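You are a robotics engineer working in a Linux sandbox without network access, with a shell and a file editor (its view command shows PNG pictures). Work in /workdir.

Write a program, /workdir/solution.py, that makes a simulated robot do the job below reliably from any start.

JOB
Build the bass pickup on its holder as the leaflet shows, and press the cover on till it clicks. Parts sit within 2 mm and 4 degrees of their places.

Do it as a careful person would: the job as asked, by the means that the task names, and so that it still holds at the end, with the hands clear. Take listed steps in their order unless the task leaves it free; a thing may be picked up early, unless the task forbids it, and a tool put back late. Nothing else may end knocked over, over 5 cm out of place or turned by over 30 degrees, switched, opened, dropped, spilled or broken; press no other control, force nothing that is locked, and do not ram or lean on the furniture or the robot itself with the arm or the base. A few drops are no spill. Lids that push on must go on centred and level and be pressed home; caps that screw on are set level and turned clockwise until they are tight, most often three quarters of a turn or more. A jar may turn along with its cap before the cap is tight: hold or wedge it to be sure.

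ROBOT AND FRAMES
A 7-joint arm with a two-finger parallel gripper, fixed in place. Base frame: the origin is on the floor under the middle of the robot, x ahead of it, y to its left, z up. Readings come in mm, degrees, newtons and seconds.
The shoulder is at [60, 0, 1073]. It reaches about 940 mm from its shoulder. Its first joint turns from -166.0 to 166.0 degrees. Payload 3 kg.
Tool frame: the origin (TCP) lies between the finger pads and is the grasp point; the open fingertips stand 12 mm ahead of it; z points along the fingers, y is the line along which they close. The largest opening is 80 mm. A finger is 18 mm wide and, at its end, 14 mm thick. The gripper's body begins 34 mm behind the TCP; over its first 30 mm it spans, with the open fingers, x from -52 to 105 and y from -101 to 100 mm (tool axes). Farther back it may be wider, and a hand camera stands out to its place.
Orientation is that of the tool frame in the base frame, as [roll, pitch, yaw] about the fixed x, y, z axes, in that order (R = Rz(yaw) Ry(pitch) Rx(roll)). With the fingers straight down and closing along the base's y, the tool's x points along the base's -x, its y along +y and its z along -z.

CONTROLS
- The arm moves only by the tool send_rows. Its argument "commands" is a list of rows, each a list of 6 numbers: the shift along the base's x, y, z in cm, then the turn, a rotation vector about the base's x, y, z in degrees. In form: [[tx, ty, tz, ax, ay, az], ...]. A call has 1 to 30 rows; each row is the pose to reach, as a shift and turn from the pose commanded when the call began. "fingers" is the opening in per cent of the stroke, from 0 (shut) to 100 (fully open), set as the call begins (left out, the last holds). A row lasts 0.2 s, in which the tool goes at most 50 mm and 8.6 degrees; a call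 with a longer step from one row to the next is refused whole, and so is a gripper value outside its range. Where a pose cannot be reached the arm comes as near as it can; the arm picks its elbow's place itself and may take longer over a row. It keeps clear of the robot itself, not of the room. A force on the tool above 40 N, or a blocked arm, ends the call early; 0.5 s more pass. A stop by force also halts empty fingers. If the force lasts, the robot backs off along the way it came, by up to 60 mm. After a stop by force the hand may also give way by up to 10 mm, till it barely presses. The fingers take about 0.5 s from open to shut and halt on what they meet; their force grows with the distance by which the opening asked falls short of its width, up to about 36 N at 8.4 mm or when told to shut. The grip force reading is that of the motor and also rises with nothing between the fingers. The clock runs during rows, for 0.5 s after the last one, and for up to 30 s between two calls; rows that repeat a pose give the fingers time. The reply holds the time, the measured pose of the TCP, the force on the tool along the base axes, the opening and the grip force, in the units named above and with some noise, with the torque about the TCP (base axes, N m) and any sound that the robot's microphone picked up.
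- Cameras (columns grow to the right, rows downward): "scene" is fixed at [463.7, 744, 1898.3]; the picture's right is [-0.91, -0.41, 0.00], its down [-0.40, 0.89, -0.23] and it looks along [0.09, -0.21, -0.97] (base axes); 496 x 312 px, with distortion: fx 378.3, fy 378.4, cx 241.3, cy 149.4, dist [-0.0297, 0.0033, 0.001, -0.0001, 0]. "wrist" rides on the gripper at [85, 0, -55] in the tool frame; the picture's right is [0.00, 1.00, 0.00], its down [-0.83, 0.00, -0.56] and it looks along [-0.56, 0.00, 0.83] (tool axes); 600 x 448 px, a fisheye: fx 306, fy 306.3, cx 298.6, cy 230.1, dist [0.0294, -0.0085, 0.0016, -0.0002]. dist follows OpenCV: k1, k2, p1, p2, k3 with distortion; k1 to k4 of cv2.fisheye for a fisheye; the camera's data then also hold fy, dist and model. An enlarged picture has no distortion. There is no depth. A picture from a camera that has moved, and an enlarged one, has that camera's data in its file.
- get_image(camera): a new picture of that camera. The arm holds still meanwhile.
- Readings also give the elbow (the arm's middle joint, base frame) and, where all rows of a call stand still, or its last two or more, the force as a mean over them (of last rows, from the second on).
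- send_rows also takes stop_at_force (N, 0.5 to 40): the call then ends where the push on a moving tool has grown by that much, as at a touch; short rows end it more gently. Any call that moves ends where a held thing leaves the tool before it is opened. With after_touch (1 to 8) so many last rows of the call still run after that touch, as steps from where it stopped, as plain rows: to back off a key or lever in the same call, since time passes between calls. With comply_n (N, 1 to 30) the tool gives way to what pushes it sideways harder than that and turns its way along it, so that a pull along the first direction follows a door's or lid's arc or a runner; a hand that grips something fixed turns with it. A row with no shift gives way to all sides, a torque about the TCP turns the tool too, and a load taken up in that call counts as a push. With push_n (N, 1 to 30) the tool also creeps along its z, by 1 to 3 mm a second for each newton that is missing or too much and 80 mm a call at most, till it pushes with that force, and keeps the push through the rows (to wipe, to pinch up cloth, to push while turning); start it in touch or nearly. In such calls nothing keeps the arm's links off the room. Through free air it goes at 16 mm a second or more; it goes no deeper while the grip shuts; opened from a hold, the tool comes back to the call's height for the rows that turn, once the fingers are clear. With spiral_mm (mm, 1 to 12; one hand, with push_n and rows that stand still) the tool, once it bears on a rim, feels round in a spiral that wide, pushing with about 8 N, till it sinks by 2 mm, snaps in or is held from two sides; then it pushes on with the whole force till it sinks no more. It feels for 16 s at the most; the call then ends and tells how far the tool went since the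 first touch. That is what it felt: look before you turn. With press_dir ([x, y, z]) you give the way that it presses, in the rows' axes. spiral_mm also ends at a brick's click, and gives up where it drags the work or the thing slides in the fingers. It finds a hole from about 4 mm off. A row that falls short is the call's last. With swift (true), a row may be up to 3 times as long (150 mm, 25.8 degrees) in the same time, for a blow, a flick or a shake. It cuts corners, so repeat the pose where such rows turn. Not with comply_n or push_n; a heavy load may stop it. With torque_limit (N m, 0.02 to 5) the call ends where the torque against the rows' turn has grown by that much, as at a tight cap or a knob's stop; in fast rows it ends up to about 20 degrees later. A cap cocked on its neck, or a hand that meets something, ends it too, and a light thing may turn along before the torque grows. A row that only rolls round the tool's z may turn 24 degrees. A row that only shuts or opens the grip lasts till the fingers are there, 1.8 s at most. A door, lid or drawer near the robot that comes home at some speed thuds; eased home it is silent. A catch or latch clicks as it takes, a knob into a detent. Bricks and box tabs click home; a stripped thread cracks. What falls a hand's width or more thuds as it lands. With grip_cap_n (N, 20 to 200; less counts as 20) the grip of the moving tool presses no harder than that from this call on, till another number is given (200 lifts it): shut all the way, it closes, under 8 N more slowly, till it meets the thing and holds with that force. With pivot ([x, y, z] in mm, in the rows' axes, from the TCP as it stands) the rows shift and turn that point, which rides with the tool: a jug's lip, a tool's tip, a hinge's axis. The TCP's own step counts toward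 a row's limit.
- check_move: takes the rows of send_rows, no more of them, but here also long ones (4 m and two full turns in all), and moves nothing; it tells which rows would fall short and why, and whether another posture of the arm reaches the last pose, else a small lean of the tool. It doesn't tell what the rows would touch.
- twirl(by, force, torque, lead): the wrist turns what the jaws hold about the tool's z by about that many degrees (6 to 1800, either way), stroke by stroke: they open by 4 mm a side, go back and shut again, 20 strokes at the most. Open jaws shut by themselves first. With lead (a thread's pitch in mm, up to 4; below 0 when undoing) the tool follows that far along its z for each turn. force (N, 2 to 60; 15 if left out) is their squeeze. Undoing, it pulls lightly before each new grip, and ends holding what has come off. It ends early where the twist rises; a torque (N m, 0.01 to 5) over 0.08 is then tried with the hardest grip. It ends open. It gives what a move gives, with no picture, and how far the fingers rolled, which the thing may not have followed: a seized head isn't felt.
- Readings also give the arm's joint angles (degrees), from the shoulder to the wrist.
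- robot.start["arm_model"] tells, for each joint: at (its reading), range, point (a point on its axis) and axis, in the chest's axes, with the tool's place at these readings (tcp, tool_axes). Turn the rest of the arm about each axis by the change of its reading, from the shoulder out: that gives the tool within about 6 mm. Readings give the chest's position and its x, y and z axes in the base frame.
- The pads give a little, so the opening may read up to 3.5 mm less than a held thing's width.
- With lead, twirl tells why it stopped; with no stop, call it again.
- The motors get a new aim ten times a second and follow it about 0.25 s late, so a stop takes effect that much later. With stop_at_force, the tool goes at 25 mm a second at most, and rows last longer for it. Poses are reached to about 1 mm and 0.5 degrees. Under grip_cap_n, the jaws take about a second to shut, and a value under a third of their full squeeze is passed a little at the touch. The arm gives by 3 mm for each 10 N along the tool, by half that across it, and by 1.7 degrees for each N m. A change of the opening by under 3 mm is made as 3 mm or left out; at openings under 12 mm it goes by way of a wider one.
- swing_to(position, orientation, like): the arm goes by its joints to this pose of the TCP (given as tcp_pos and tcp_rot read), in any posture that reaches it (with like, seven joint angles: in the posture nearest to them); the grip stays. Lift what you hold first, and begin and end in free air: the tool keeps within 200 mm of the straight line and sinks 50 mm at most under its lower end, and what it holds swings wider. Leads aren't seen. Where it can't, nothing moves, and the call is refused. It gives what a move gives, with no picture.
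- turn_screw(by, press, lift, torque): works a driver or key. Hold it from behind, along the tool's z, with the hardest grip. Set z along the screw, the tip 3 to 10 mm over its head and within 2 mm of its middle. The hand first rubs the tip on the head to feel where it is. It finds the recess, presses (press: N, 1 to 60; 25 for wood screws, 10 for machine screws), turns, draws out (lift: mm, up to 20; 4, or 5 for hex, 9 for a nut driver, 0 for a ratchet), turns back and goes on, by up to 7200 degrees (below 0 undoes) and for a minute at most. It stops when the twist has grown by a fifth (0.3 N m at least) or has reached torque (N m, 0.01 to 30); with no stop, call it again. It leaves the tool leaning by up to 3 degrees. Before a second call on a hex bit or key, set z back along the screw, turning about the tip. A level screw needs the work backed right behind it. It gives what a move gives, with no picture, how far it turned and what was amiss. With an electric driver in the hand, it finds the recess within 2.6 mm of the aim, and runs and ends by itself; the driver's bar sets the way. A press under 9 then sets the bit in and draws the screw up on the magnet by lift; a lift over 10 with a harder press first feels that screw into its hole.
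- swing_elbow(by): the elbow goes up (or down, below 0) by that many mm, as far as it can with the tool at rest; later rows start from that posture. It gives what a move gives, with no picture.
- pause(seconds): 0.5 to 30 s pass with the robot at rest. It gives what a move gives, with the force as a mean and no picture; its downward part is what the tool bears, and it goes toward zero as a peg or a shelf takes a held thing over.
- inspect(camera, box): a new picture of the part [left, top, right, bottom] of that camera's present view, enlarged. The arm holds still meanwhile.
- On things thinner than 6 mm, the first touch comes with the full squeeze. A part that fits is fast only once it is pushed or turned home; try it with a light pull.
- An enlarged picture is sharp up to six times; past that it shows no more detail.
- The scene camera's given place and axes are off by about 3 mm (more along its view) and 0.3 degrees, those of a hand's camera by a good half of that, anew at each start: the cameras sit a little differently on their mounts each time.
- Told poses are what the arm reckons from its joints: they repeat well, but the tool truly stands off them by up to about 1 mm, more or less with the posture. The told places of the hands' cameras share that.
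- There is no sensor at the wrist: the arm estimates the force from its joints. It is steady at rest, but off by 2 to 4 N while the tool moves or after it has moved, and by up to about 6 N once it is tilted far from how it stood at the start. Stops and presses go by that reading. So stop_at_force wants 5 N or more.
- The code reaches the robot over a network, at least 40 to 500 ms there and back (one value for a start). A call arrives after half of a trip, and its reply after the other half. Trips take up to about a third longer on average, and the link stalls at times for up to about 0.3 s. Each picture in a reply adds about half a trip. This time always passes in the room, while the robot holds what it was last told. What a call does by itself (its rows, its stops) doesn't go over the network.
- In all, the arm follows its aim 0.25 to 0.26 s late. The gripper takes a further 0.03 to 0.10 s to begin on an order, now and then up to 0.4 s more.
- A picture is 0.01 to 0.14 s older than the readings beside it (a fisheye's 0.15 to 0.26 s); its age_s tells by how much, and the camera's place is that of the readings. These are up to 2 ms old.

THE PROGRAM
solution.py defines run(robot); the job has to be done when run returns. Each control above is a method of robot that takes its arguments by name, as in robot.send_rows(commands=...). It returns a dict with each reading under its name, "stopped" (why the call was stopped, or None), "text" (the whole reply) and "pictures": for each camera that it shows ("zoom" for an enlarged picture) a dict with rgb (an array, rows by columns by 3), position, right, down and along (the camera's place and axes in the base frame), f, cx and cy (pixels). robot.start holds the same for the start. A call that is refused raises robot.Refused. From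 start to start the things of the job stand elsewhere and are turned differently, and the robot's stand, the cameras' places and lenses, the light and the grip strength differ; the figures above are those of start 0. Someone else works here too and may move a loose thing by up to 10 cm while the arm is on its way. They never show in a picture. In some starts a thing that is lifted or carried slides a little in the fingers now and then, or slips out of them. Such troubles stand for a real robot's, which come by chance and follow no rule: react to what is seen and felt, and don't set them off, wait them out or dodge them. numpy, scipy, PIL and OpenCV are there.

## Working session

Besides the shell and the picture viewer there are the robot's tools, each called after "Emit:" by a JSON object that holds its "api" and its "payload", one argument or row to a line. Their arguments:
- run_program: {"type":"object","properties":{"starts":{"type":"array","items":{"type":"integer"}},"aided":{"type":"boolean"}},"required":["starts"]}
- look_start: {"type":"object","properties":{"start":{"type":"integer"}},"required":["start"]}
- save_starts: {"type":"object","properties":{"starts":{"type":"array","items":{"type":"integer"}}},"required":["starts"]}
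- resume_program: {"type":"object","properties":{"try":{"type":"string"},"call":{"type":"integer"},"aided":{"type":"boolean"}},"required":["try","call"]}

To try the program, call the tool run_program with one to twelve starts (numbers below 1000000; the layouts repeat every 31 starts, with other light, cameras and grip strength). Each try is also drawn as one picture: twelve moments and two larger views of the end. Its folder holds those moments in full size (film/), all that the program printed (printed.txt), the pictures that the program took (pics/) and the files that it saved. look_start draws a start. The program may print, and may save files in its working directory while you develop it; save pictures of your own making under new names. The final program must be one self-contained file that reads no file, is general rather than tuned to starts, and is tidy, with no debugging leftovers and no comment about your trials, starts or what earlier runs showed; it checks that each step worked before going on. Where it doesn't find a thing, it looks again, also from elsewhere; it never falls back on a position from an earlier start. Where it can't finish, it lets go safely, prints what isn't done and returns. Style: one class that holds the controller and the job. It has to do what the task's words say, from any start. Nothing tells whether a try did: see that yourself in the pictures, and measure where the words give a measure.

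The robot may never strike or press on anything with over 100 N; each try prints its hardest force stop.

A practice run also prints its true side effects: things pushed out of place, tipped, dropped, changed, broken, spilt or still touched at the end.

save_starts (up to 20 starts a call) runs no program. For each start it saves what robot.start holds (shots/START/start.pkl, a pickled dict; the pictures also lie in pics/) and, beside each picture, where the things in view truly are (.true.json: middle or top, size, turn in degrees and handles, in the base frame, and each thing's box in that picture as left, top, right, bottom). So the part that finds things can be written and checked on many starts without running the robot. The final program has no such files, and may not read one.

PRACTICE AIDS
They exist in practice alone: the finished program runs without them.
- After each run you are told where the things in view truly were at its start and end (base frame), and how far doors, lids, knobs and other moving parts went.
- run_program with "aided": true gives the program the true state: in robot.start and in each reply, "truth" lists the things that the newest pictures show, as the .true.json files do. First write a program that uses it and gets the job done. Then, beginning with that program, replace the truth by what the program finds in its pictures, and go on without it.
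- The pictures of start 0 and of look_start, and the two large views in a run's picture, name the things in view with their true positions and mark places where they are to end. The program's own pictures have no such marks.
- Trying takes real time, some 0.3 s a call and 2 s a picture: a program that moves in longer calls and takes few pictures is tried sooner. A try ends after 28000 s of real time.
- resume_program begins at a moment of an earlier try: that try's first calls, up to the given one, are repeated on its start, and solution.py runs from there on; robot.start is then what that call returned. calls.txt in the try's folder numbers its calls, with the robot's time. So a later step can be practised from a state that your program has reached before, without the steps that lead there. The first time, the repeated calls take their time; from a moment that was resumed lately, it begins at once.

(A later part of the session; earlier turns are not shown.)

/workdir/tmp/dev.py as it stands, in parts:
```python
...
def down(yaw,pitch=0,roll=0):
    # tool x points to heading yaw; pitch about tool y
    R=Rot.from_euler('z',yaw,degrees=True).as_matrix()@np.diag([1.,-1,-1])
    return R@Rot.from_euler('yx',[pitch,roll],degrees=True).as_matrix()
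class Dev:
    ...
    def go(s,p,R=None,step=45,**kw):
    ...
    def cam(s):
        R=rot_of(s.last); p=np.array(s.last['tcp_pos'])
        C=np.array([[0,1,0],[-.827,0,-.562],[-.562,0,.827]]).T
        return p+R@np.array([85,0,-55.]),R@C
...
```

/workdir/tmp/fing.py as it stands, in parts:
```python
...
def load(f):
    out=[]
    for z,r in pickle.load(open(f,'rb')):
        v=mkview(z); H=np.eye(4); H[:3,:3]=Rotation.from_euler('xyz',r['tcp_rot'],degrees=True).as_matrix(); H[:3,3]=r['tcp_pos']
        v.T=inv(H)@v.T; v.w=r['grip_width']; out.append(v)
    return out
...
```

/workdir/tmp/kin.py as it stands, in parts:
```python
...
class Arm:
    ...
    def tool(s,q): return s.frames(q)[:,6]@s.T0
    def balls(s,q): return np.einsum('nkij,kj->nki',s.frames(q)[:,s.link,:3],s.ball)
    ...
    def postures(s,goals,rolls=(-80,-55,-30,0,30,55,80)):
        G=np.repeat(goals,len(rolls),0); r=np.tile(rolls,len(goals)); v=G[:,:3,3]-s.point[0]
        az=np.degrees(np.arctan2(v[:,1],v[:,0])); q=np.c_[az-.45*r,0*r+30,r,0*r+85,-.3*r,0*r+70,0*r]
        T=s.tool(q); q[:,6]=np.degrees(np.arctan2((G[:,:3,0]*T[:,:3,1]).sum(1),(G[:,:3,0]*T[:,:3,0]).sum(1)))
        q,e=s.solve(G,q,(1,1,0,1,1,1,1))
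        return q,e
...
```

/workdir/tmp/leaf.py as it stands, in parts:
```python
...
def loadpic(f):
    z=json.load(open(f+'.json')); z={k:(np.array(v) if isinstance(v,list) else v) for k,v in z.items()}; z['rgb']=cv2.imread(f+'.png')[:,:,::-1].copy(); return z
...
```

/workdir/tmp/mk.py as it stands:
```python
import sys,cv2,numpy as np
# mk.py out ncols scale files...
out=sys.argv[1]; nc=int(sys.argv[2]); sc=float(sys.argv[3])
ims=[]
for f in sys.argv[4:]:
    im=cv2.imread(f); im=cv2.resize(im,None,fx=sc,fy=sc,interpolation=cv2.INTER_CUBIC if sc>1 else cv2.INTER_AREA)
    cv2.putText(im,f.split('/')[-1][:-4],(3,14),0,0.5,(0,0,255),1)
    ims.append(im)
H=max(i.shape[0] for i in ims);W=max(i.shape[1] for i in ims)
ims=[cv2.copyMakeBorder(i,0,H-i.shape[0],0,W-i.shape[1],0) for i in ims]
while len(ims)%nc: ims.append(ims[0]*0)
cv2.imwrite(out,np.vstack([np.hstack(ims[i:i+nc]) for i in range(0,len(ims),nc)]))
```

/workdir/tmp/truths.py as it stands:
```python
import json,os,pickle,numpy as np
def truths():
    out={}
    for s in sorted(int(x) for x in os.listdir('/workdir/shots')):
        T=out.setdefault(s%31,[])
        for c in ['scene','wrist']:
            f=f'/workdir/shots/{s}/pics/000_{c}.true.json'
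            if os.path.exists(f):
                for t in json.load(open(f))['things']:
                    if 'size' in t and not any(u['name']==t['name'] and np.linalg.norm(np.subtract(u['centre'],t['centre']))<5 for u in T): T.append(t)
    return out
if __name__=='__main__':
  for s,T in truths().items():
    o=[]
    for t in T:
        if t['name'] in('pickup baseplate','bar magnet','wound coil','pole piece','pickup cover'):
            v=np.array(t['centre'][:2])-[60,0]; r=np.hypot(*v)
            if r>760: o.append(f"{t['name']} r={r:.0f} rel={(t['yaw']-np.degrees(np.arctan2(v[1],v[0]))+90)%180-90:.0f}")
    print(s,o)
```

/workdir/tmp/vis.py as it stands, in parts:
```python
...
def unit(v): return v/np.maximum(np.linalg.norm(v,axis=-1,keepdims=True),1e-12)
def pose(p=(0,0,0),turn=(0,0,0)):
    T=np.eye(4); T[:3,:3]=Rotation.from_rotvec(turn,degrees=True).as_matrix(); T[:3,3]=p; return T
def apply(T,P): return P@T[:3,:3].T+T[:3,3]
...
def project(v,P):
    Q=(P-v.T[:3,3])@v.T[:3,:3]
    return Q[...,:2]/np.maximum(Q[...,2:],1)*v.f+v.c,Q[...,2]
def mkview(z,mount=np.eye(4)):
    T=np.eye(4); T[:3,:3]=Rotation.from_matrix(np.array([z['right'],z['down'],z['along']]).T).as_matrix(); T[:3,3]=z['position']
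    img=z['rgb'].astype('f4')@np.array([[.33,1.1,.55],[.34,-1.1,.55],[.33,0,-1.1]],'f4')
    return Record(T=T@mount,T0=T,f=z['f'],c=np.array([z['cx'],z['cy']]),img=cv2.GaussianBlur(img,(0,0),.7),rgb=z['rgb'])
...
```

View /workdir/start0/pics/000_wrist.png

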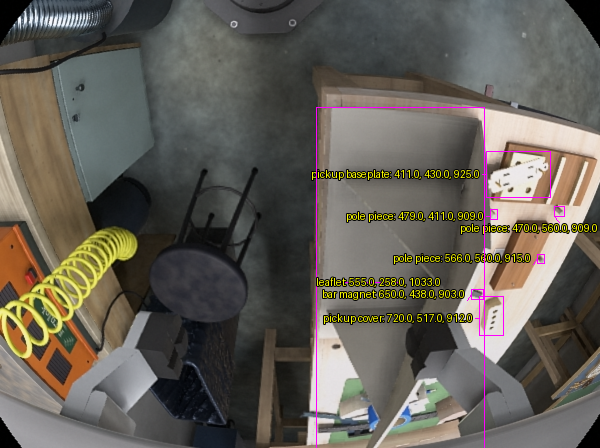

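View /workdir/start0/pics/000_scene.png

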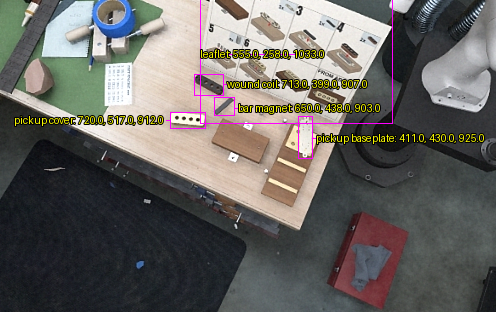

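```bash
cd /workdir/tmp; cat > ov.py <<'E'
from kin import *
import pickle
from leaf import loadpic
st=pickle.load(open('/workdir/shots/29/start.pkl','rb')); A=Arm(st)
q0=[23.1,33.1,37.1,79.0,16.6,74.1,85.5]
print(A.tool(q0)[0,:3,3]); print(st['arm_model'])
ims=[]
for z,q,A in [(loadpic('/workdir/runs/006_start29/pics/018_scene'),q0,A)]+[(d['pictures']['scene'],d['joint angles'],Arm(d)) for d in [pickle.load(open(f'/workdir/shots/{s}/start.pkl','rb')) for s in (24,)]]:
    v=mkview(z); im=cv2.resize(z['rgb'][:,:,::-1],None,fx=2,fy=2,interpolation=cv2.INTER_CUBIC); uv,d=project(v,A.balls(q)[0])
    for u,dd,r in zip(uv,d,A.radius): cv2.circle(im,tuple(np.int32(u*2)),int(2*r*v.f/dd),(255,0,255))
    ims.append(im)
cv2.imwrite('/workdir/tmp/a.png',np.vstack(ims))
E
python ov.py
```

```text
[ 420.41840269  600.09774021 1100.69806776]
{'at': [-0.77, -25.35, 0.03, 130.05, 0.01, 75.35, -0.73], 'range': [[-164.0, 164.0], [-99.0, 99.0], [-164.0, 164.0], [6.0, 174.0], [-164.0, 164.0], [-33.0, 179.0], [-209.0, 119.0]], 'point': [[60.0, 0.0, 0.0], [60.0, 0.0, 0.0], [-75.3, 1.8, 285.6], [-0.7, 0.9, 320.9], [391.6, -4.2, 303.2], [391.6, -4.2, 303.2], [479.5, -5.4, 196.2]], 'axis': [[0.0, 0.0, 1.0], [0.0135, 0.9999, 0.0], [-0.428, 0.0058, 0.9037], [0.0129, 0.9999, -0.0003], [0.9672, -0.0126, -0.2538], [0.013, 0.9999, -0.0002], [-0.0009, -0.0001, -1.0]], 'slides': [False, False, False, False, False, False, False], 'tcp': [479.4, -5.4, 96.2], 'tool_axes': [[-1.0, 0.0003, 0.0009], [0.0003, 1.0, -0.0001], [-0.0009, -0.0001, -1.0]]}
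```

View /workdir/tmp/a.png

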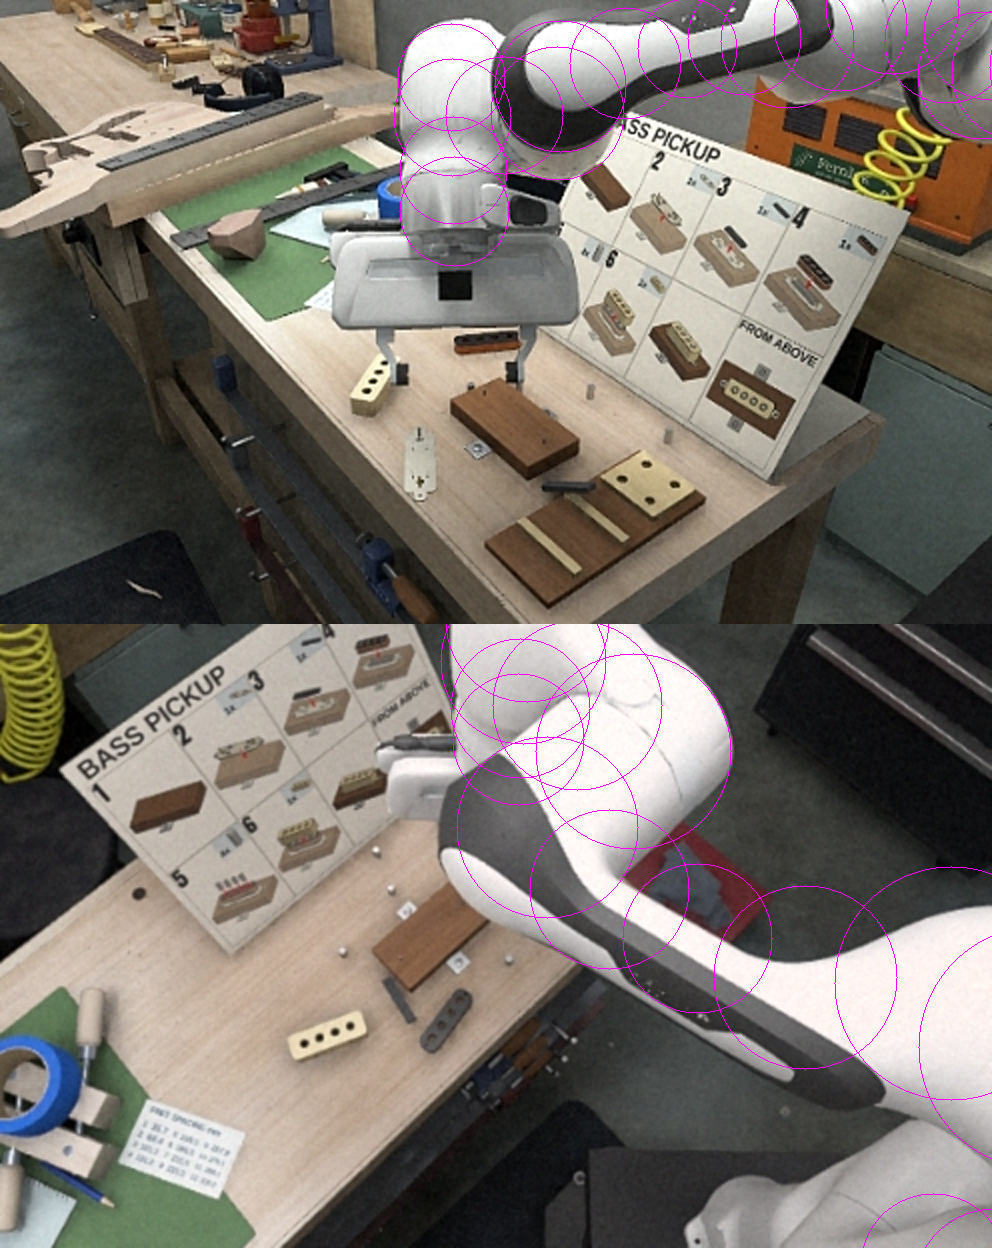

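```bash
cd /workdir; ls runs/006_start29/pics runs/007_start10/pics | grep png | tr '\n' ' '; python - <<'E'
import pickle
L=pickle.load(open('/workdir/runs/006_start29/log.pkl','rb'))
for l in L: print(type(l[0]), (l[0]['f'] if isinstance(l[0],dict) else l[0]), l[1].get('tcp_pos'), l[1].get('tcp_rot'))
E
python tmp/mk.py tmp/a.png 3 1 runs/006_start29/pics/*zoom.png
```

```text
000_scene.png 000_wrist.png 005_zoom.png 006_zoom.png 007_wrist.png 008_scene.png 010_zoom.png 011_zoom.png 012_wrist.png 013_scene.png 015_zoom.png 016_zoom.png 017_wrist.png 018_scene.png 000_scene.png 000_wrist.png <class 'dict'> 938.5 None None
<class 'dict'> 2587.6 None None
<class 'dict'> 938.5 None None
<class 'dict'> 2587.6 None None
<class 'dict'> 938.5 None None
<class 'dict'> 2587.6 None None
```

View /workdir/tmp/a.png

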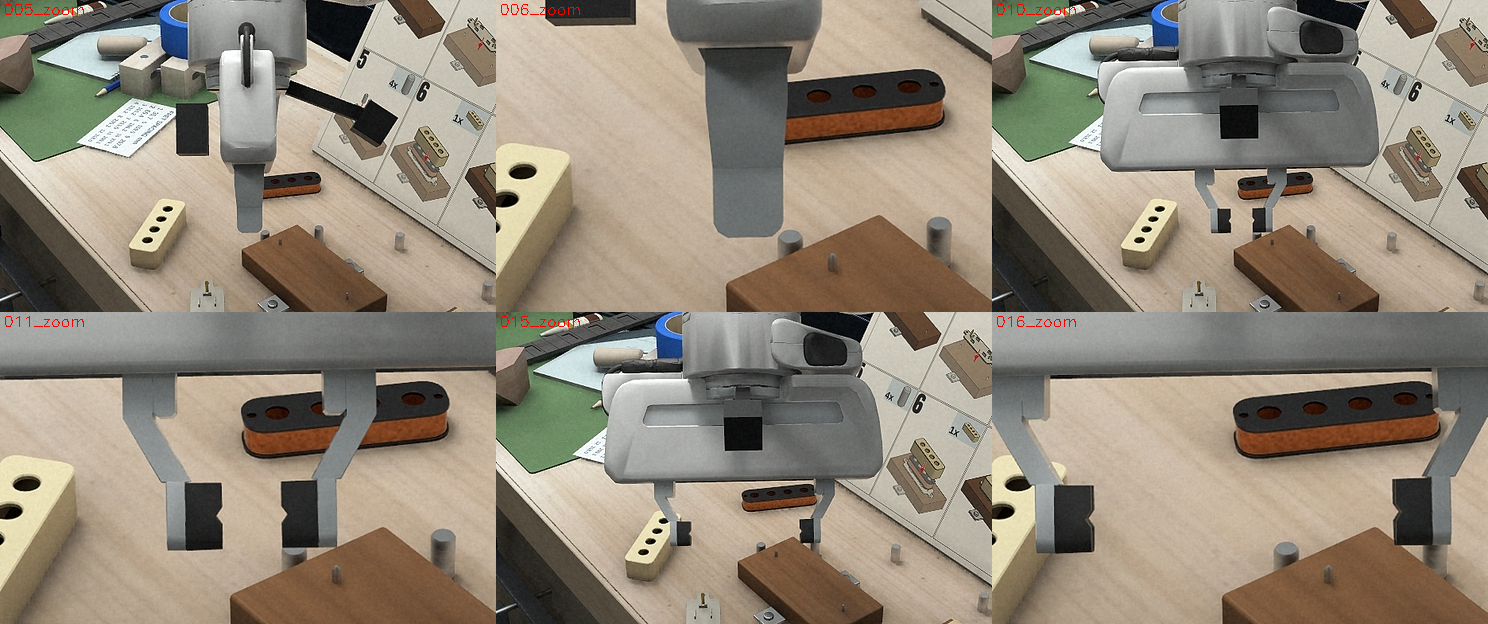

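```bash
cd /workdir
cat > solution.py <<'E'
import sys,os,time; sys.path.insert(0,'/workdir/tmp')
from dev import *
from kin import *
from truths import truths
def run(robot):
    t0=time.time()
    s=int(os.getcwd().split('start')[-1]) if 'start' in os.getcwd() else None
    print(os.getcwd())
    d=Dev(robot); A=Arm(robot.start); log=[]
    d.go([*d.p[:2],1310])
    sc=robot.start['pictures']['scene']; aim=np.array(sc['position'])+np.array(sc['along'])*(900-sc['position'][2])/sc['along'][2]
    def above(P,z):
        v=P[:2]-[60,0]; az=np.degrees(np.arctan2(v[1],v[0])); G=[]
        for h in range(-180,180,15):
            T=np.eye(4); T[:3,:3]=down(az+h,20); T[:3,3]=[P[0],P[1],z]-T[:3,:3]@[85,0,-55]; G.append(T)
        G=np.array(G); q,e=A.postures(G,(0,))
        ok=(e<.5)&(q>A.limits[:,0]+4).all(1)&(q<A.limits[:,1]-4).all(1)&(q[:,3]>40)
        c=np.abs(q-d.last['joint angles'])@[0,0,0,0,0,0,1]+1e4*~ok; k=c.argmin()
        print(P.round(),np.hypot(*v).round(),ok.sum(),q[k].round(),e[k].round(1),G[k][:3,3].round())
        if not ok[k]: return False
        d.last=robot.swing_to(position=G[k][:3,3].tolist(),orientation=Rot.from_matrix(G[k][:3,:3]).as_euler('xyz',degrees=True).tolist(),like=q[k].tolist())
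        print('  ',d.last['joint angles'],d.last['stopped'],d.last['time_s'],round(time.time()-t0,1))
        d.last=robot.pause(seconds=.5)
        return True
    def box(P):
        c=d.cam(); v=(P-c[0])@c[1]; r=np.hypot(v[:,0],v[:,1]); th=np.arctan2(r,v[:,2]); u=np.array([298.6,230.1])+306*(th*(1+.0294*th**2)/r)[:,None]*v[:,:2]
        return [int(x) for x in np.clip(np.r_[u.min(0),u.max(0)],0,[600,448,600,448])]
    def shot(name,b,cam='wrist'):
        try: z=robot.inspect(camera=cam,box=b)['pictures']['zoom']
        except robot.Refused as e: print('refused',b,e); return
        log.append((name,z,{k:v for k,v in d.last.items() if k not in('pictures','text')})); print(name,b,z['f'],z['cx'],z['cy'],round(time.time()-t0,1))
    if above(aim,1390):
        shot('wide',[60,0,540,340])
    L=[t for t in truths()[s%31] if t['name']=='leaflet']
    if L:
        F=pose([*L[0]['centre'][:2],900],[0,0,L[0]['yaw']-180])
        if above(apply(F,np.array([20,235,0.])),1350):
            for x in (-200,20,240):
                for y in (165,325):
                    shot('tile',box(apply(F,np.array([[x+a*112,y+b*82,0.] for a in (-1,1) for b in (-1,1)]))))
    pickle.dump(log,open('log.pkl','wb'))
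E
python - <<'E'
import sys; sys.path.insert(0,'/workdir/tmp')
from truths import *
for s,T in truths().items():
    print(s,[(t['centre'][:2],t['yaw']) for t in T if t['name']=='leaflet'],len(T))
E
```

```text
0 [([555.0, 258.0], 180.0)] 10
1 [([542.0, -162.0], 138.0)] 10
2 [([501.0, 209.0], -178.0)] 10
3 [([455.0, 208.0], 180.0)] 10
4 [([505.0, 208.0], 180.0)] 10
5 [([351.0, 301.0], 180.0)] 10
6 [([405.0, 358.0], 180.0)] 10
7 [([455.0, 208.0], 180.0)] 9
8 [([458.0, 310.0], 180.0)] 10
9 [([455.0, 208.0], 180.0)] 7
10 [] 9
11 [([505.0, 258.0], 180.0)] 10
12 [] 7
13 [] 0
14 [([405.0, 358.0], 180.0)] 10
15 [([398.0, 179.0], 135.0)] 12
16 [([366.0, 319.0], -180.0)] 10
17 [] 9
18 [] 8
19 [([398.0, 357.0], -179.0)] 10
20 [([505.0, 258.0], 180.0)] 9
21 [([455.0, 208.0], 180.0)] 10
22 [] 8
23 [] 5
24 [([592.0, 599.0], -45.0)] 10
25 [([452.0, 353.0], 179.0)] 10
26 [([510.0, 208.0], 180.0)] 10
27 [([505.0, 258.0], 180.0)] 10
28 [] 4
29 [([505.0, 208.0], 180.0)] 8
30 [([456.0, 356.0], -179.0)] 9
```

Emit:
{"api": "run_program", "payload": {
  "starts": [0,10]
}}

```text
start 0: the program ran to its end; ended at 14 s after 12 calls; force stops 0; side effects: none; picture: runs/010_start0/film.png
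truly, at the start (base frame, mm): pickup baseplate middle [411.0, 430.0, 925.0], turned -70.0 degrees; bar magnet middle [650.0, 438.0, 903.0], turned -113.0 degrees; wound coil middle [713.0, 399.0, 907.0], turned -5.0 degrees; pole piece middle [566.0, 560.0, 915.0], turned -12.0 degrees; pole piece middle [479.0, 411.0, 909.0], turned 117.0 degrees; pole piece middle [470.0, 560.0, 909.0], turned -60.0 degrees; pickup cover middle [720.0, 517.0, 912.0], turned 18.0 degrees; leaflet middle [555.0, 258.0, 1033.0], turned 180.0 degrees
truly, at the end (base frame, mm): pickup baseplate middle [411.0, 430.0, 925.0], turned -70.0 degrees; bar magnet middle [650.0, 438.0, 903.0], turned -113.0 degrees; wound coil middle [713.0, 399.0, 907.0], turned -5.0 degrees; pickup cover middle [720.0, 517.0, 912.0], turned 18.0 degrees; leaflet middle [555.0, 258.0, 1033.0], turned 180.0 degrees; pickup parts board middle [415.0, 512.0, 908.0], turned 180.0 degrees
/workdir/runs/010_start0
[561. 530. 900.] 729.0 5 [  55.   22.    0.   58.  -16.   88. -128.] 0.0 [ 500.  528. 1309.]
   [53.8, 21.5, 1.8, 58.4, -16.8, 87.9, -127.5] None 5.8 4.5
wide [60, 0, 540, 340] 232.6 296.8 389.1 8.2
[575. 493. 900.] 713.0 7 [  52.   14.    0.   75.  -16.   79. -125.] 0.0 [ 514.  494. 1269.]
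   [51.1, 14.1, 1.0, 75.2, -16.7, 78.8, -125.4] None 9.1 9.6
tile [291, 224, 396, 349] 1359.2 82.7 27.8 12.0
tile [189, 226, 296, 349] 1367.6 573.9 18.8 13.6
tile [288, 79, 398, 229] 1090.9 121.4 603.7 15.1
tile [182, 79, 294, 231] 1062.5 538.3 596.5 16.9
tile [286, 0, 398, 84] 1295.1 64.6 1251.0 18.7
tile [182, 0, 290, 89] 1252.8 627.5 1217.8 20.5

start 10: the program ran to its end; ended at 5 s after 4 calls; force stops 0; side effects: none; picture: runs/010_start10/film.png
truly, at the start (base frame, mm): pickup baseplate middle [571.0, 236.0, 908.0], turned -168.0 degrees; bar magnet middle [415.0, 173.0, 919.0], turned 52.0 degrees; wound coil middle [476.0, 572.0, 907.0], turned 87.0 degrees; pole piece middle [579.0, 370.0, 909.0], turned -158.0 degrees; pole piece middle [605.0, 335.0, 909.0], turned -73.0 degrees; pole piece middle [490.0, 484.0, 909.0], turned -7.0 degrees; pole piece middle [568.0, 340.0, 909.0], turned -104.0 degrees; pickup cover middle [402.0, 343.0, 912.0], turned 72.0 degrees; fret spacing card middle [499.0, 698.0, 902.0], turned -152.0 degrees; blue bar clamp pad middle [341.0, 404.0, 747.0], slid to -0.0 (shut 0.0, open 25.0)
truly, at the end (base frame, mm): pickup baseplate middle [571.0, 236.0, 908.0], turned -168.0 degrees; bar magnet middle [415.0, 173.0, 919.0], turned 52.0 degrees; wound coil middle [476.0, 572.0, 907.0], turned 87.0 degrees; pole piece middle [579.0, 370.0, 909.0], turned -158.0 degrees; pole piece middle [605.0, 335.0, 909.0], turned -73.0 degrees; pole piece middle [490.0, 484.0, 909.0], turned -7.0 degrees; pole piece middle [568.0, 340.0, 909.0], turned -104.0 degrees; pickup cover middle [402.0, 343.0, 912.0], turned 72.0 degrees; leaflet middle [742.0, 305.0, 1033.0], turned -90.0 degrees; pickup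 parts board middle [488.0, 165.0, 908.0], turned -90.0 degrees
truly, parts that move: blue bar clamp pad slides from 0 (shut) to 25 (open) mm: -0 at the start, -0 to -0 on the way, -0 at the end
/workdir/runs/010_start10
[529. 366. 900.] 595.0 13 [ 25.  27.   0.  46.  20. 116.  70.] 0.0 [ 578.  330. 1309.]
   [27.3, 26.4, -3.4, 46.0, 21.2, 115.9, 69.0] None 3.8 2.8
wide [60, 0, 540, 340] 232.6 296.8 389.1 5.9
```

```bash
cd /workdir; ls runs/010_start0/pics runs/010_start10/pics | grep png; python tmp/mk.py tmp/a.png 4 .7 runs/010_start0/pics/*zoom.png runs/010_start10/pics/*zoom.png
```

```text
000_scene.png
000_wrist.png
005_zoom.png
008_zoom.png
009_zoom.png
011_zoom.png
012_zoom.png
013_zoom.png
014_zoom.png
000_scene.png
000_wrist.png
004_zoom.png
```

View /workdir/tmp/a.png

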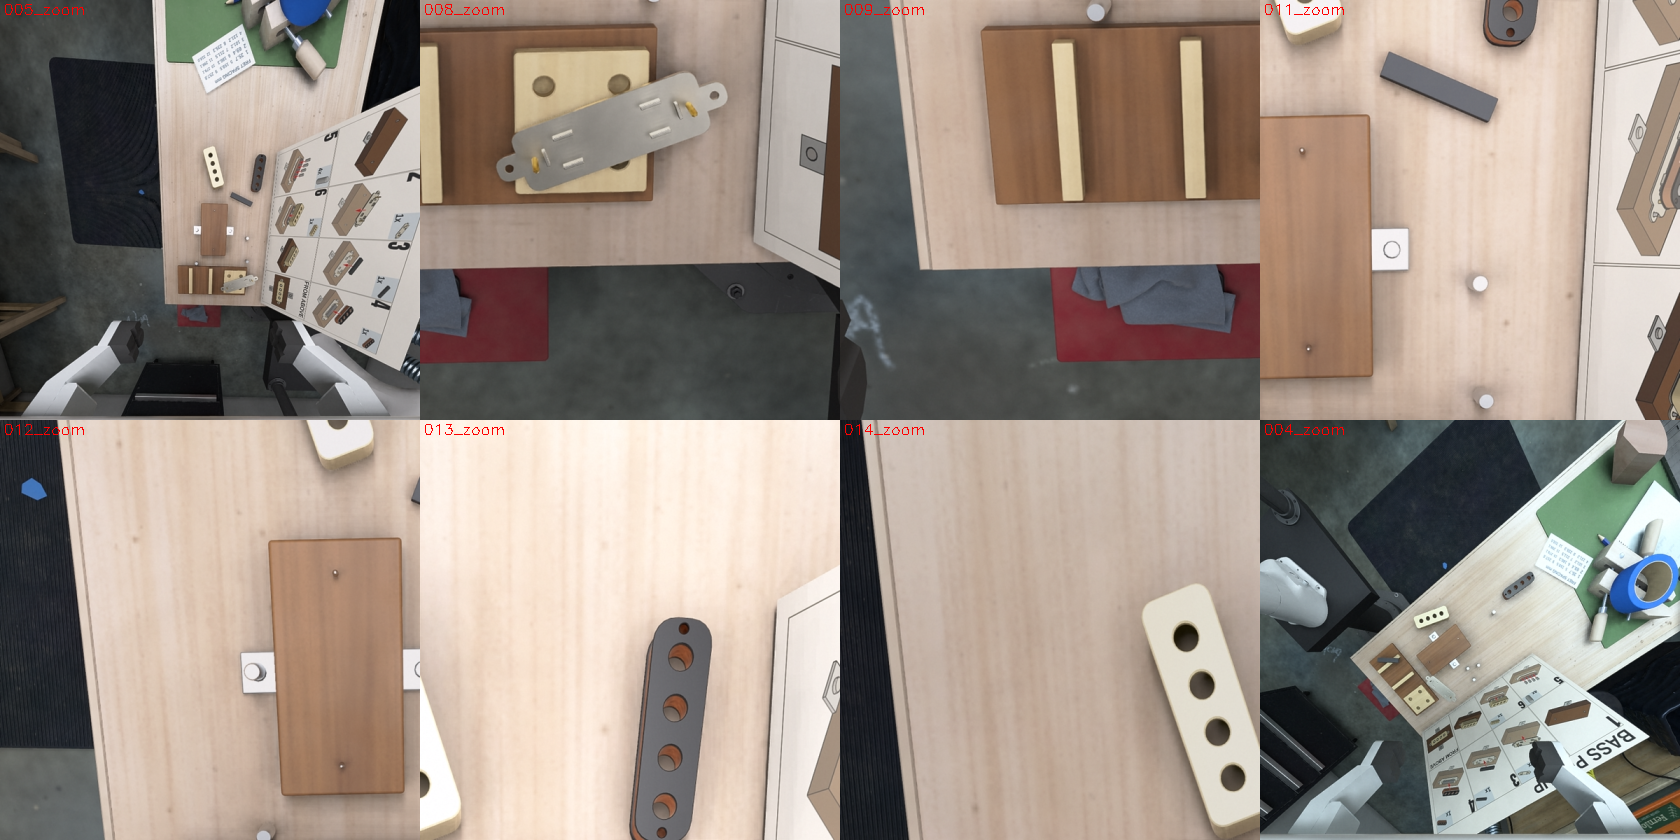

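```bash
cd /workdir; python - <<'E'
s=open('solution.py').read()
s=s.replace("try: z=robot.inspect(camera=cam,box=b)['pictures']['zoom']","try: r=robot.inspect(camera=cam,box=b); z=r['pictures']['zoom']")
s=s.replace("log.append((name,z,{k:v for k,v in d.last.items() if k not in('pictures','text')})); print(name,b,z['f'],z['cx'],z['cy'],round(time.time()-t0,1))","log.append((name,z,{**{k:v for k,v in d.last.items() if k not in('pictures','text')},'truth':r.get('truth')}))")
s=s.replace("shot('wide',[60,0,540,340])","shot('wide',[110,0,490,330]); log.append(('raw',robot.get_image(camera='wrist')['pictures']['wrist'],log[-1][2]))")
s=s.replace("L=[t for t in truths()[s%31] if t['name']=='leaflet']","L=[t for t in truths()[s%31]+(log[-1][2]['truth'] or []) if t['name']=='leaflet']")
s=s.replace("""            for x in (-200,20,240):
                for y in (165,325):
                    shot('tile',box(apply(F,np.array([[x+a*112,y+b*82,0.] for a in (-1,1) for b in (-1,1)]))))""","""            shot('base',[130,0,470,330])
            for x in (-170,20,210):
                b=box(apply(F,np.array([[x,240,0.]]))); shot('tile',[int(v) for v in np.clip(np.add(b,[-100,-100,100,100]),0,[600,448,600,448])])""")
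s=s.replace("        print(P.round(),","        if not ok[k]: print(P.round(),").replace("        print('  ',d.last['joint angles'],d.last['stopped'],d.last['time_s'],round(time.time()-t0,1))\n","").replace("    print(os.getcwd())\n","")
s=s.replace("if above(aim,1390):","if above(aim,1390) or above(aim-unit((aim-[60,0,0])*[1,1,0])*100,1390):")
open('solution.py','w').write(s)
E
cat solution.py | tail -22
```

```text
        if not ok[k]: print(P.round(),np.hypot(*v).round(),ok.sum(),q[k].round(),e[k].round(1),G[k][:3,3].round())
        if not ok[k]: return False
        d.last=robot.swing_to(position=G[k][:3,3].tolist(),orientation=Rot.from_matrix(G[k][:3,:3]).as_euler('xyz',degrees=True).tolist(),like=q[k].tolist())
        d.last=robot.pause(seconds=.5)
        return True
    def box(P):
        c=d.cam(); v=(P-c[0])@c[1]; r=np.hypot(v[:,0],v[:,1]); th=np.arctan2(r,v[:,2]); u=np.array([298.6,230.1])+306*(th*(1+.0294*th**2)/r)[:,None]*v[:,:2]
        return [int(x) for x in np.clip(np.r_[u.min(0),u.max(0)],0,[600,448,600,448])]
    def shot(name,b,cam='wrist'):
        try: r=robot.inspect(camera=cam,box=b); z=r['pictures']['zoom']
        except robot.Refused as e: print('refused',b,e); return
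        log.append((name,z,{**{k:v for k,v in d.last.items() if k not in('pictures','text')},'truth':r.get('truth')}))
    if above(aim,1390) or above(aim-unit((aim-[60,0,0])*[1,1,0])*100,1390):
        shot('wide',[110,0,490,330]); log.append(('raw',robot.get_image(camera='wrist')['pictures']['wrist'],log[-1][2]))
    L=[t for t in truths()[s%31]+(log[-1][2]['truth'] or []) if t['name']=='leaflet']
    if L:
        F=pose([*L[0]['centre'][:2],900],[0,0,L[0]['yaw']-180])
        if above(apply(F,np.array([20,235,0.])),1350):
            shot('base',[130,0,470,330])
            for x in (-170,20,210):
                b=box(apply(F,np.array([[x,240,0.]]))); shot('tile',[int(v) for v in np.clip(np.add(b,[-100,-100,100,100]),0,[600,448,600,448])])
    pickle.dump(log,open('log.pkl','wb'))
```

Emit:
{"api": "run_program", "payload": {
  "starts": [0,1,2,3,4,5,6,7,8,9,10,11],
  "aided": true
}}

```text
start 0: the program ran to its end; ended at 13 s after 11 calls; force stops 0; side effects: none; picture: runs/011_start0/film.png
truly, at the start (base frame, mm): pickup baseplate middle [411.0, 430.0, 925.0], turned -70.0 degrees; bar magnet middle [650.0, 438.0, 903.0], turned -113.0 degrees; wound coil middle [713.0, 399.0, 907.0], turned -5.0 degrees; pole piece middle [566.0, 560.0, 915.0], turned -12.0 degrees; pole piece middle [479.0, 411.0, 909.0], turned 117.0 degrees; pole piece middle [470.0, 560.0, 909.0], turned -60.0 degrees; pickup cover middle [720.0, 517.0, 912.0], turned 18.0 degrees; leaflet middle [555.0, 258.0, 1033.0], turned 180.0 degrees
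truly, at the end (base frame, mm): pickup baseplate middle [411.0, 430.0, 925.0], turned -70.0 degrees; bar magnet middle [650.0, 438.0, 903.0], turned -113.0 degrees; wound coil middle [713.0, 399.0, 907.0], turned -5.0 degrees; pole piece middle [566.0, 560.0, 915.0], turned -12.0 degrees; pickup cover middle [720.0, 517.0, 912.0], turned 18.0 degrees; leaflet middle [555.0, 258.0, 1033.0], turned 180.0 degrees; pickup parts board middle [415.0, 512.0, 908.0], turned 180.0 degrees

start 1: the program ran to its end; ended at 12 s after 11 calls; force stops 0; side effects: none; picture: runs/011_start1/film.png
truly, at the start (base frame, mm): pickup baseplate middle [640.0, 168.0, 925.0], turned -4.0 degrees; bar magnet middle [718.0, 121.0, 903.0], turned 47.0 degrees; wound coil middle [762.0, 94.0, 907.0], turned -104.0 degrees; pole piece middle [593.0, -8.0, 909.0], turned -99.0 degrees; pole piece middle [602.0, 47.0, 909.0], turned 61.0 degrees; pole piece middle [619.0, 25.0, 909.0], turned 66.0 degrees; pickup cover middle [779.0, -94.0, 912.0], turned 146.0 degrees; leaflet middle [542.0, -162.0, 1033.0], turned 138.0 degrees
truly, at the end (base frame, mm): pickup baseplate middle [640.0, 168.0, 925.0], turned -4.0 degrees; bar magnet middle [718.0, 121.0, 903.0], turned 47.0 degrees; wound coil middle [762.0, 94.0, 907.0], turned -104.0 degrees; pole piece middle [593.0, -8.0, 909.0], turned -99.0 degrees; pole piece middle [602.0, 47.0, 909.0], turned 61.0 degrees; pole piece middle [619.0, 25.0, 909.0], turned 66.0 degrees; pickup cover middle [779.0, -94.0, 912.0], turned 146.0 degrees; leaflet middle [542.0, -162.0, 1033.0], turned 138.0 degrees; pickup parts board middle [578.0, 142.0, 908.0], turned 130.0 degrees

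start 2: the program ran to its end; ended at 8 s after 11 calls; force stops 0; side effects: none; picture: runs/011_start2/film.png
truly, at the start (base frame, mm): pickup baseplate middle [460.0, 558.0, 920.0], turned 162.0 degrees; bar magnet middle [499.0, 375.0, 903.0], turned -131.0 degrees; wound coil middle [515.0, 569.0, 907.0], turned -73.0 degrees; pole piece middle [665.0, 516.0, 909.0], turned 55.0 degrees; pole piece middle [580.0, 534.0, 909.0], turned 158.0 degrees; pole piece middle [378.0, 442.0, 918.0], turned 156.0 degrees; pole piece middle [377.0, 335.0, 909.0], turned -69.0 degrees; pickup cover middle [665.0, 423.0, 912.0], turned -90.0 degrees; leaflet middle [501.0, 209.0, 1033.0], turned -178.0 degrees; pickup parts board middle [377.0, 471.0, 908.0], turned 171.0 degrees
truly, at the end (base frame, mm): pickup baseplate middle [460.0, 558.0, 920.0], turned 162.0 degrees; bar magnet middle [499.0, 375.0, 903.0], turned -131.0 degrees; wound coil middle [515.0, 569.0, 907.0], turned -73.0 degrees; pole piece middle [665.0, 516.0, 909.0], turned 55.0 degrees; pole piece middle [580.0, 534.0, 909.0], turned 158.0 degrees; pole piece middle [378.0, 442.0, 918.0], turned 156.0 degrees; pole piece middle [377.0, 335.0, 909.0], turned -69.0 degrees; pickup cover middle [665.0, 423.0, 912.0], turned -90.0 degrees; leaflet middle [501.0, 209.0, 1033.0], turned -178.0 degrees; pickup parts board middle [377.0, 471.0, 908.0], turned 171.0 degrees

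start 3: the program ran to its end; ended at 10 s after 11 calls; force stops 0; side effects: none; picture: runs/011_start3/film.png
truly, at the start (base frame, mm): pickup baseplate middle [311.0, 563.0, 919.0], turned 24.0 degrees; bar magnet middle [492.0, 537.0, 903.0], turned -176.0 degrees; wound coil middle [622.0, 491.0, 907.0], turned -22.0 degrees; pole piece middle [616.0, 403.0, 909.0], turned -10.0 degrees; pole piece middle [558.0, 438.0, 909.0], turned -63.0 degrees; pole piece middle [413.0, 328.0, 909.0], turned 110.0 degrees; pole piece middle [472.0, 343.0, 909.0], turned 115.0 degrees; pickup cover middle [723.0, 366.0, 912.0], turned 172.0 degrees; leaflet middle [455.0, 208.0, 1033.0], turned 180.0 degrees; pickup parts board middle [326.0, 468.0, 908.0], turned -174.0 degrees
truly, at the end (base frame, mm): pickup baseplate middle [311.0, 563.0, 919.0], turned 24.0 degrees; bar magnet middle [492.0, 537.0, 903.0], turned -176.0 degrees; wound coil middle [622.0, 491.0, 907.0], turned -22.0 degrees; pole piece middle [616.0, 403.0, 909.0], turned -10.0 degrees; pole piece middle [558.0, 438.0, 909.0], turned -63.0 degrees; pickup cover middle [723.0, 366.0, 912.0], turned 172.0 degrees; leaflet middle [455.0, 208.0, 1033.0], turned 180.0 degrees; pickup parts board middle [326.0, 468.0, 908.0], turned -174.0 degrees

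start 4: the program ran to its end; ended at 8 s after 11 calls; force stops 0; side effects: none; picture: runs/011_start4/film.png
truly, at the start (base frame, mm): pickup baseplate middle [566.0, 381.0, 911.0], turned 145.0 degrees; bar magnet middle [589.0, 539.0, 903.0], turned -176.0 degrees; wound coil middle [764.0, 367.0, 907.0], turned -97.0 degrees; pole piece middle [374.0, 475.0, 918.0], turned 96.0 degrees; pole piece middle [472.0, 414.0, 909.0], turned -9.0 degrees; pole piece middle [355.0, 531.0, 918.0], turned -108.0 degrees; pickup cover middle [728.0, 459.0, 912.0], turned -161.0 degrees; pickup parts board middle [372.0, 427.0, 908.0], turned 177.0 degrees
truly, at the end (base frame, mm): pickup baseplate middle [566.0, 381.0, 911.0], turned 145.0 degrees; bar magnet middle [589.0, 539.0, 903.0], turned -176.0 degrees; wound coil middle [764.0, 367.0, 907.0], turned -97.0 degrees; pole piece middle [374.0, 475.0, 918.0], turned 96.0 degrees; pole piece middle [472.0, 414.0, 909.0], turned -9.0 degrees; pole piece middle [355.0, 531.0, 918.0], turned -108.0 degrees; pole piece middle [477.0, 512.0, 909.0], turned -145.0 degrees; pickup cover middle [728.0, 459.0, 912.0], turned -161.0 degrees; leaflet middle [505.0, 208.0, 1033.0], turned 180.0 degrees; pickup parts board middle [372.0, 427.0, 908.0], turned 177.0 degrees

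start 5: the program ran to its end; ended at 9 s after 11 calls; force stops 0; side effects: none; picture: runs/011_start5/film.png
truly, at the start (base frame, mm): pickup baseplate middle [298.0, 472.0, 908.0], turned -46.0 degrees; bar magnet middle [203.0, 567.0, 920.0], turned 138.0 degrees; wound coil middle [617.0, 458.0, 907.0], turned 143.0 degrees; pole piece middle [442.0, 513.0, 909.0], turned 172.0 degrees; pole piece middle [411.0, 429.0, 909.0], turned 146.0 degrees; pole piece middle [485.0, 569.0, 909.0], turned -21.0 degrees; pole piece middle [410.0, 613.0, 909.0], turned 126.0 degrees; pickup cover middle [592.0, 556.0, 912.0], turned -34.0 degrees; leaflet middle [351.0, 301.0, 1033.0], turned 180.0 degrees
truly, at the end (base frame, mm): pickup baseplate middle [298.0, 472.0, 908.0], turned -46.0 degrees; bar magnet middle [203.0, 567.0, 920.0], turned 138.0 degrees; wound coil middle [617.0, 458.0, 907.0], turned 143.0 degrees; pole piece middle [442.0, 513.0, 909.0], turned 172.0 degrees; pole piece middle [411.0, 429.0, 909.0], turned 146.0 degrees; pole piece middle [485.0, 569.0, 909.0], turned -21.0 degrees; pole piece middle [410.0, 613.0, 909.0], turned 126.0 degrees; pickup cover middle [592.0, 556.0, 912.0], turned -34.0 degrees; leaflet middle [351.0, 301.0, 1033.0], turned 180.0 degrees; pickup parts board middle [210.0, 562.0, 908.0], turned 175.0 degrees

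start 6: the program ran to its end; ended at 9 s after 11 calls; force stops 0; side effects: none; picture: runs/011_start6/film.png
truly, at the start (base frame, mm): pickup baseplate middle [280.0, 672.0, 925.0], turned -83.0 degrees; bar magnet middle [507.0, 542.0, 903.0], turned 144.0 degrees; wound coil middle [618.0, 542.0, 907.0], turned 142.0 degrees; pole piece middle [374.0, 706.0, 909.0], turned -65.0 degrees; pole piece middle [412.0, 687.0, 905.0], turned 1.0 degrees; pole piece middle [361.0, 555.0, 909.0], turned -153.0 degrees; pickup cover middle [600.0, 690.0, 912.0], turned 138.0 degrees; leaflet middle [405.0, 358.0, 1033.0], turned 180.0 degrees
truly, at the end (base frame, mm): pickup baseplate middle [280.0, 672.0, 925.0], turned -83.0 degrees; bar magnet middle [507.0, 542.0, 903.0], turned 144.0 degrees; wound coil middle [618.0, 542.0, 907.0], turned 142.0 degrees; pole piece middle [374.0, 706.0, 909.0], turned -65.0 degrees; pole piece middle [412.0, 687.0, 905.0], turned 1.0 degrees; pole piece middle [261.0, 520.0, 909.0], turned -137.0 degrees; pole piece middle [361.0, 555.0, 909.0], turned -153.0 degrees; pickup cover middle [600.0, 690.0, 912.0], turned 138.0 degrees; leaflet middle [405.0, 358.0, 1033.0], turned 180.0 degrees; pickup parts board middle [266.0, 635.0, 908.0], turned -173.0 degrees

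start 7: the program ran to its end; ended at 10 s after 11 calls; force stops 0; side effects: none; picture: runs/011_start7/film.png
truly, at the start (base frame, mm): pickup baseplate middle [649.0, 469.0, 922.0], turned 80.0 degrees; bar magnet middle [407.0, 533.0, 903.0], turned -123.0 degrees; wound coil middle [626.0, 453.0, 907.0], turned -132.0 degrees; pole piece middle [291.0, 438.0, 918.0], turned -19.0 degrees; pole piece middle [548.0, 563.0, 909.0], turned 162.0 degrees; pole piece middle [395.0, 331.0, 909.0], turned 3.0 degrees; pickup cover middle [500.0, 360.0, 912.0], turned 167.0 degrees; leaflet middle [455.0, 208.0, 1033.0], turned 180.0 degrees
truly, at the end (base frame, mm): pickup baseplate middle [649.0, 469.0, 922.0], turned 80.0 degrees; bar magnet middle [407.0, 533.0, 903.0], turned -123.0 degrees; wound coil middle [626.0, 453.0, 907.0], turned -132.0 degrees; pole piece middle [291.0, 438.0, 918.0], turned -19.0 degrees; pole piece middle [548.0, 563.0, 909.0], turned 162.0 degrees; pole piece middle [395.0, 331.0, 909.0], turned 3.0 degrees; pickup cover middle [500.0, 360.0, 912.0], turned 167.0 degrees; leaflet middle [455.0, 208.0, 1033.0], turned 180.0 degrees; pickup parts board middle [308.0, 453.0, 908.0], turned 174.0 degrees

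start 8: the program ran to its end; ended at 13 s after 11 calls; force stops 0; side effects: none; picture: runs/011_start8/film.png
truly, at the start (base frame, mm): pickup baseplate middle [377.0, 672.0, 913.0], turned -30.0 degrees; bar magnet middle [284.0, 597.0, 920.0], turned -90.0 degrees; wound coil middle [556.0, 663.0, 907.0], turned 18.0 degrees; pole piece middle [296.0, 536.0, 918.0], turned 114.0 degrees; pole piece middle [293.0, 443.0, 909.0], turned -145.0 degrees; pole piece middle [382.0, 543.0, 905.0], turned 91.0 degrees; pole piece middle [338.0, 545.0, 918.0], turned 16.0 degrees; pickup cover middle [640.0, 491.0, 912.0], turned -22.0 degrees; pickup parts board middle [315.0, 562.0, 908.0], turned -180.0 degrees; leaflet middle [458.0, 310.0, 1033.0], turned 180.0 degrees
truly, at the end (base frame, mm): pickup baseplate middle [377.0, 672.0, 913.0], turned -30.0 degrees; bar magnet middle [284.0, 597.0, 920.0], turned -90.0 degrees; wound coil middle [556.0, 663.0, 907.0], turned 18.0 degrees; pole piece middle [296.0, 536.0, 918.0], turned 114.0 degrees; pole piece middle [293.0, 443.0, 909.0], turned -145.0 degrees; pole piece middle [382.0, 543.0, 905.0], turned 91.0 degrees; pickup cover middle [640.0, 491.0, 912.0], turned -22.0 degrees; leaflet middle [458.0, 310.0, 1033.0], turned 180.0 degrees; pickup parts board middle [315.0, 562.0, 908.0], turned -180.0 degrees

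start 9: the program ran to its end; ended at 11 s after 11 calls; force stops 0; side effects: none; picture: runs/011_start9/film.png
truly, at the start (base frame, mm): pickup baseplate middle [361.0, 528.0, 917.0], turned 72.0 degrees; bar magnet middle [409.0, 358.0, 903.0], turned 9.0 degrees; wound coil middle [545.0, 363.0, 907.0], turned -29.0 degrees; pole piece middle [621.0, 401.0, 909.0], turned 53.0 degrees; pole piece middle [594.0, 347.0, 909.0], turned 178.0 degrees; pickup cover middle [692.0, 413.0, 912.0], turned -122.0 degrees; leaflet middle [455.0, 208.0, 1033.0], turned 180.0 degrees
truly, at the end (base frame, mm): pickup baseplate middle [361.0, 528.0, 917.0], turned 72.0 degrees; bar magnet middle [409.0, 358.0, 903.0], turned 9.0 degrees; wound coil middle [545.0, 363.0, 907.0], turned -29.0 degrees; pole piece middle [522.0, 353.0, 909.0], turned 55.0 degrees; pole piece middle [621.0, 401.0, 909.0], turned 53.0 degrees; pole piece middle [594.0, 347.0, 909.0], turned 178.0 degrees; pickup cover middle [692.0, 413.0, 912.0], turned -122.0 degrees; leaflet middle [455.0, 208.0, 1033.0], turned 180.0 degrees; pickup parts board middle [298.0, 482.0, 908.0], turned -178.0 degrees

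start 10: the program ran to its end; ended at 10 s after 11 calls; force stops 0; side effects: none; picture: runs/011_start10/film.png
truly, at the start (base frame, mm): pickup baseplate middle [571.0, 236.0, 908.0], turned -168.0 degrees; bar magnet middle [415.0, 173.0, 919.0], turned 52.0 degrees; wound coil middle [476.0, 572.0, 907.0], turned 87.0 degrees; pole piece middle [579.0, 370.0, 909.0], turned -158.0 degrees; pole piece middle [605.0, 335.0, 909.0], turned -73.0 degrees; pole piece middle [490.0, 484.0, 909.0], turned -7.0 degrees; pole piece middle [568.0, 340.0, 909.0], turned -104.0 degrees; pickup cover middle [402.0, 343.0, 912.0], turned 72.0 degrees; fret spacing card middle [499.0, 698.0, 902.0], turned -152.0 degrees; blue bar clamp pad middle [341.0, 404.0, 747.0], slid to -0.0 (shut 0.0, open 25.0)
truly, at the end (base frame, mm): pickup baseplate middle [571.0, 236.0, 908.0], turned -168.0 degrees; bar magnet middle [415.0, 173.0, 919.0], turned 52.0 degrees; wound coil middle [476.0, 572.0, 907.0], turned 87.0 degrees; pole piece middle [579.0, 370.0, 909.0], turned -158.0 degrees; pole piece middle [605.0, 335.0, 909.0], turned -73.0 degrees; pole piece middle [490.0, 484.0, 909.0], turned -7.0 degrees; pole piece middle [568.0, 340.0, 909.0], turned -104.0 degrees; pickup cover middle [402.0, 343.0, 912.0], turned 72.0 degrees; leaflet middle [742.0, 305.0, 1033.0], turned -90.0 degrees; pickup parts board middle [488.0, 165.0, 908.0], turned -90.0 degrees
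truly, parts that move: blue bar clamp pad slides from 0 (shut) to 25 (open) mm: -0 at the start, -0 to -0 on the way, -0 at the end

start 11: the program ran to its end; ended at 12 s after 11 calls; force stops 0; side effects: none; picture: runs/011_start11/film.png
truly, at the start (base frame, mm): pickup baseplate middle [326.0, 449.0, 925.0], turned 136.0 degrees; bar magnet middle [434.0, 588.0, 903.0], turned -68.0 degrees; wound coil middle [680.0, 437.0, 907.0], turned -26.0 degrees; pole piece middle [442.0, 390.0, 909.0], turned 17.0 degrees; pole piece middle [593.0, 450.0, 909.0], turned 142.0 degrees; pole piece middle [614.0, 377.0, 909.0], turned 112.0 degrees; pole piece middle [558.0, 568.0, 909.0], turned 124.0 degrees; pickup cover middle [759.0, 543.0, 912.0], turned 119.0 degrees; leaflet middle [505.0, 258.0, 1033.0], turned 180.0 degrees; pickup parts board middle [350.0, 499.0, 908.0], turned 178.0 degrees
truly, at the end (base frame, mm): pickup baseplate middle [326.0, 449.0, 925.0], turned 136.0 degrees; bar magnet middle [434.0, 588.0, 903.0], turned -68.0 degrees; wound coil middle [680.0, 437.0, 907.0], turned -26.0 degrees; pole piece middle [442.0, 390.0, 909.0], turned 17.0 degrees; pole piece middle [593.0, 450.0, 909.0], turned 142.0 degrees; pole piece middle [614.0, 377.0, 909.0], turned 112.0 degrees; pole piece middle [558.0, 568.0, 909.0], turned 124.0 degrees; pickup cover middle [759.0, 543.0, 912.0], turned 119.0 degrees; leaflet middle [505.0, 258.0, 1033.0], turned 180.0 degrees; pickup parts board middle [350.0, 499.0, 908.0], turned 178.0 degrees
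```

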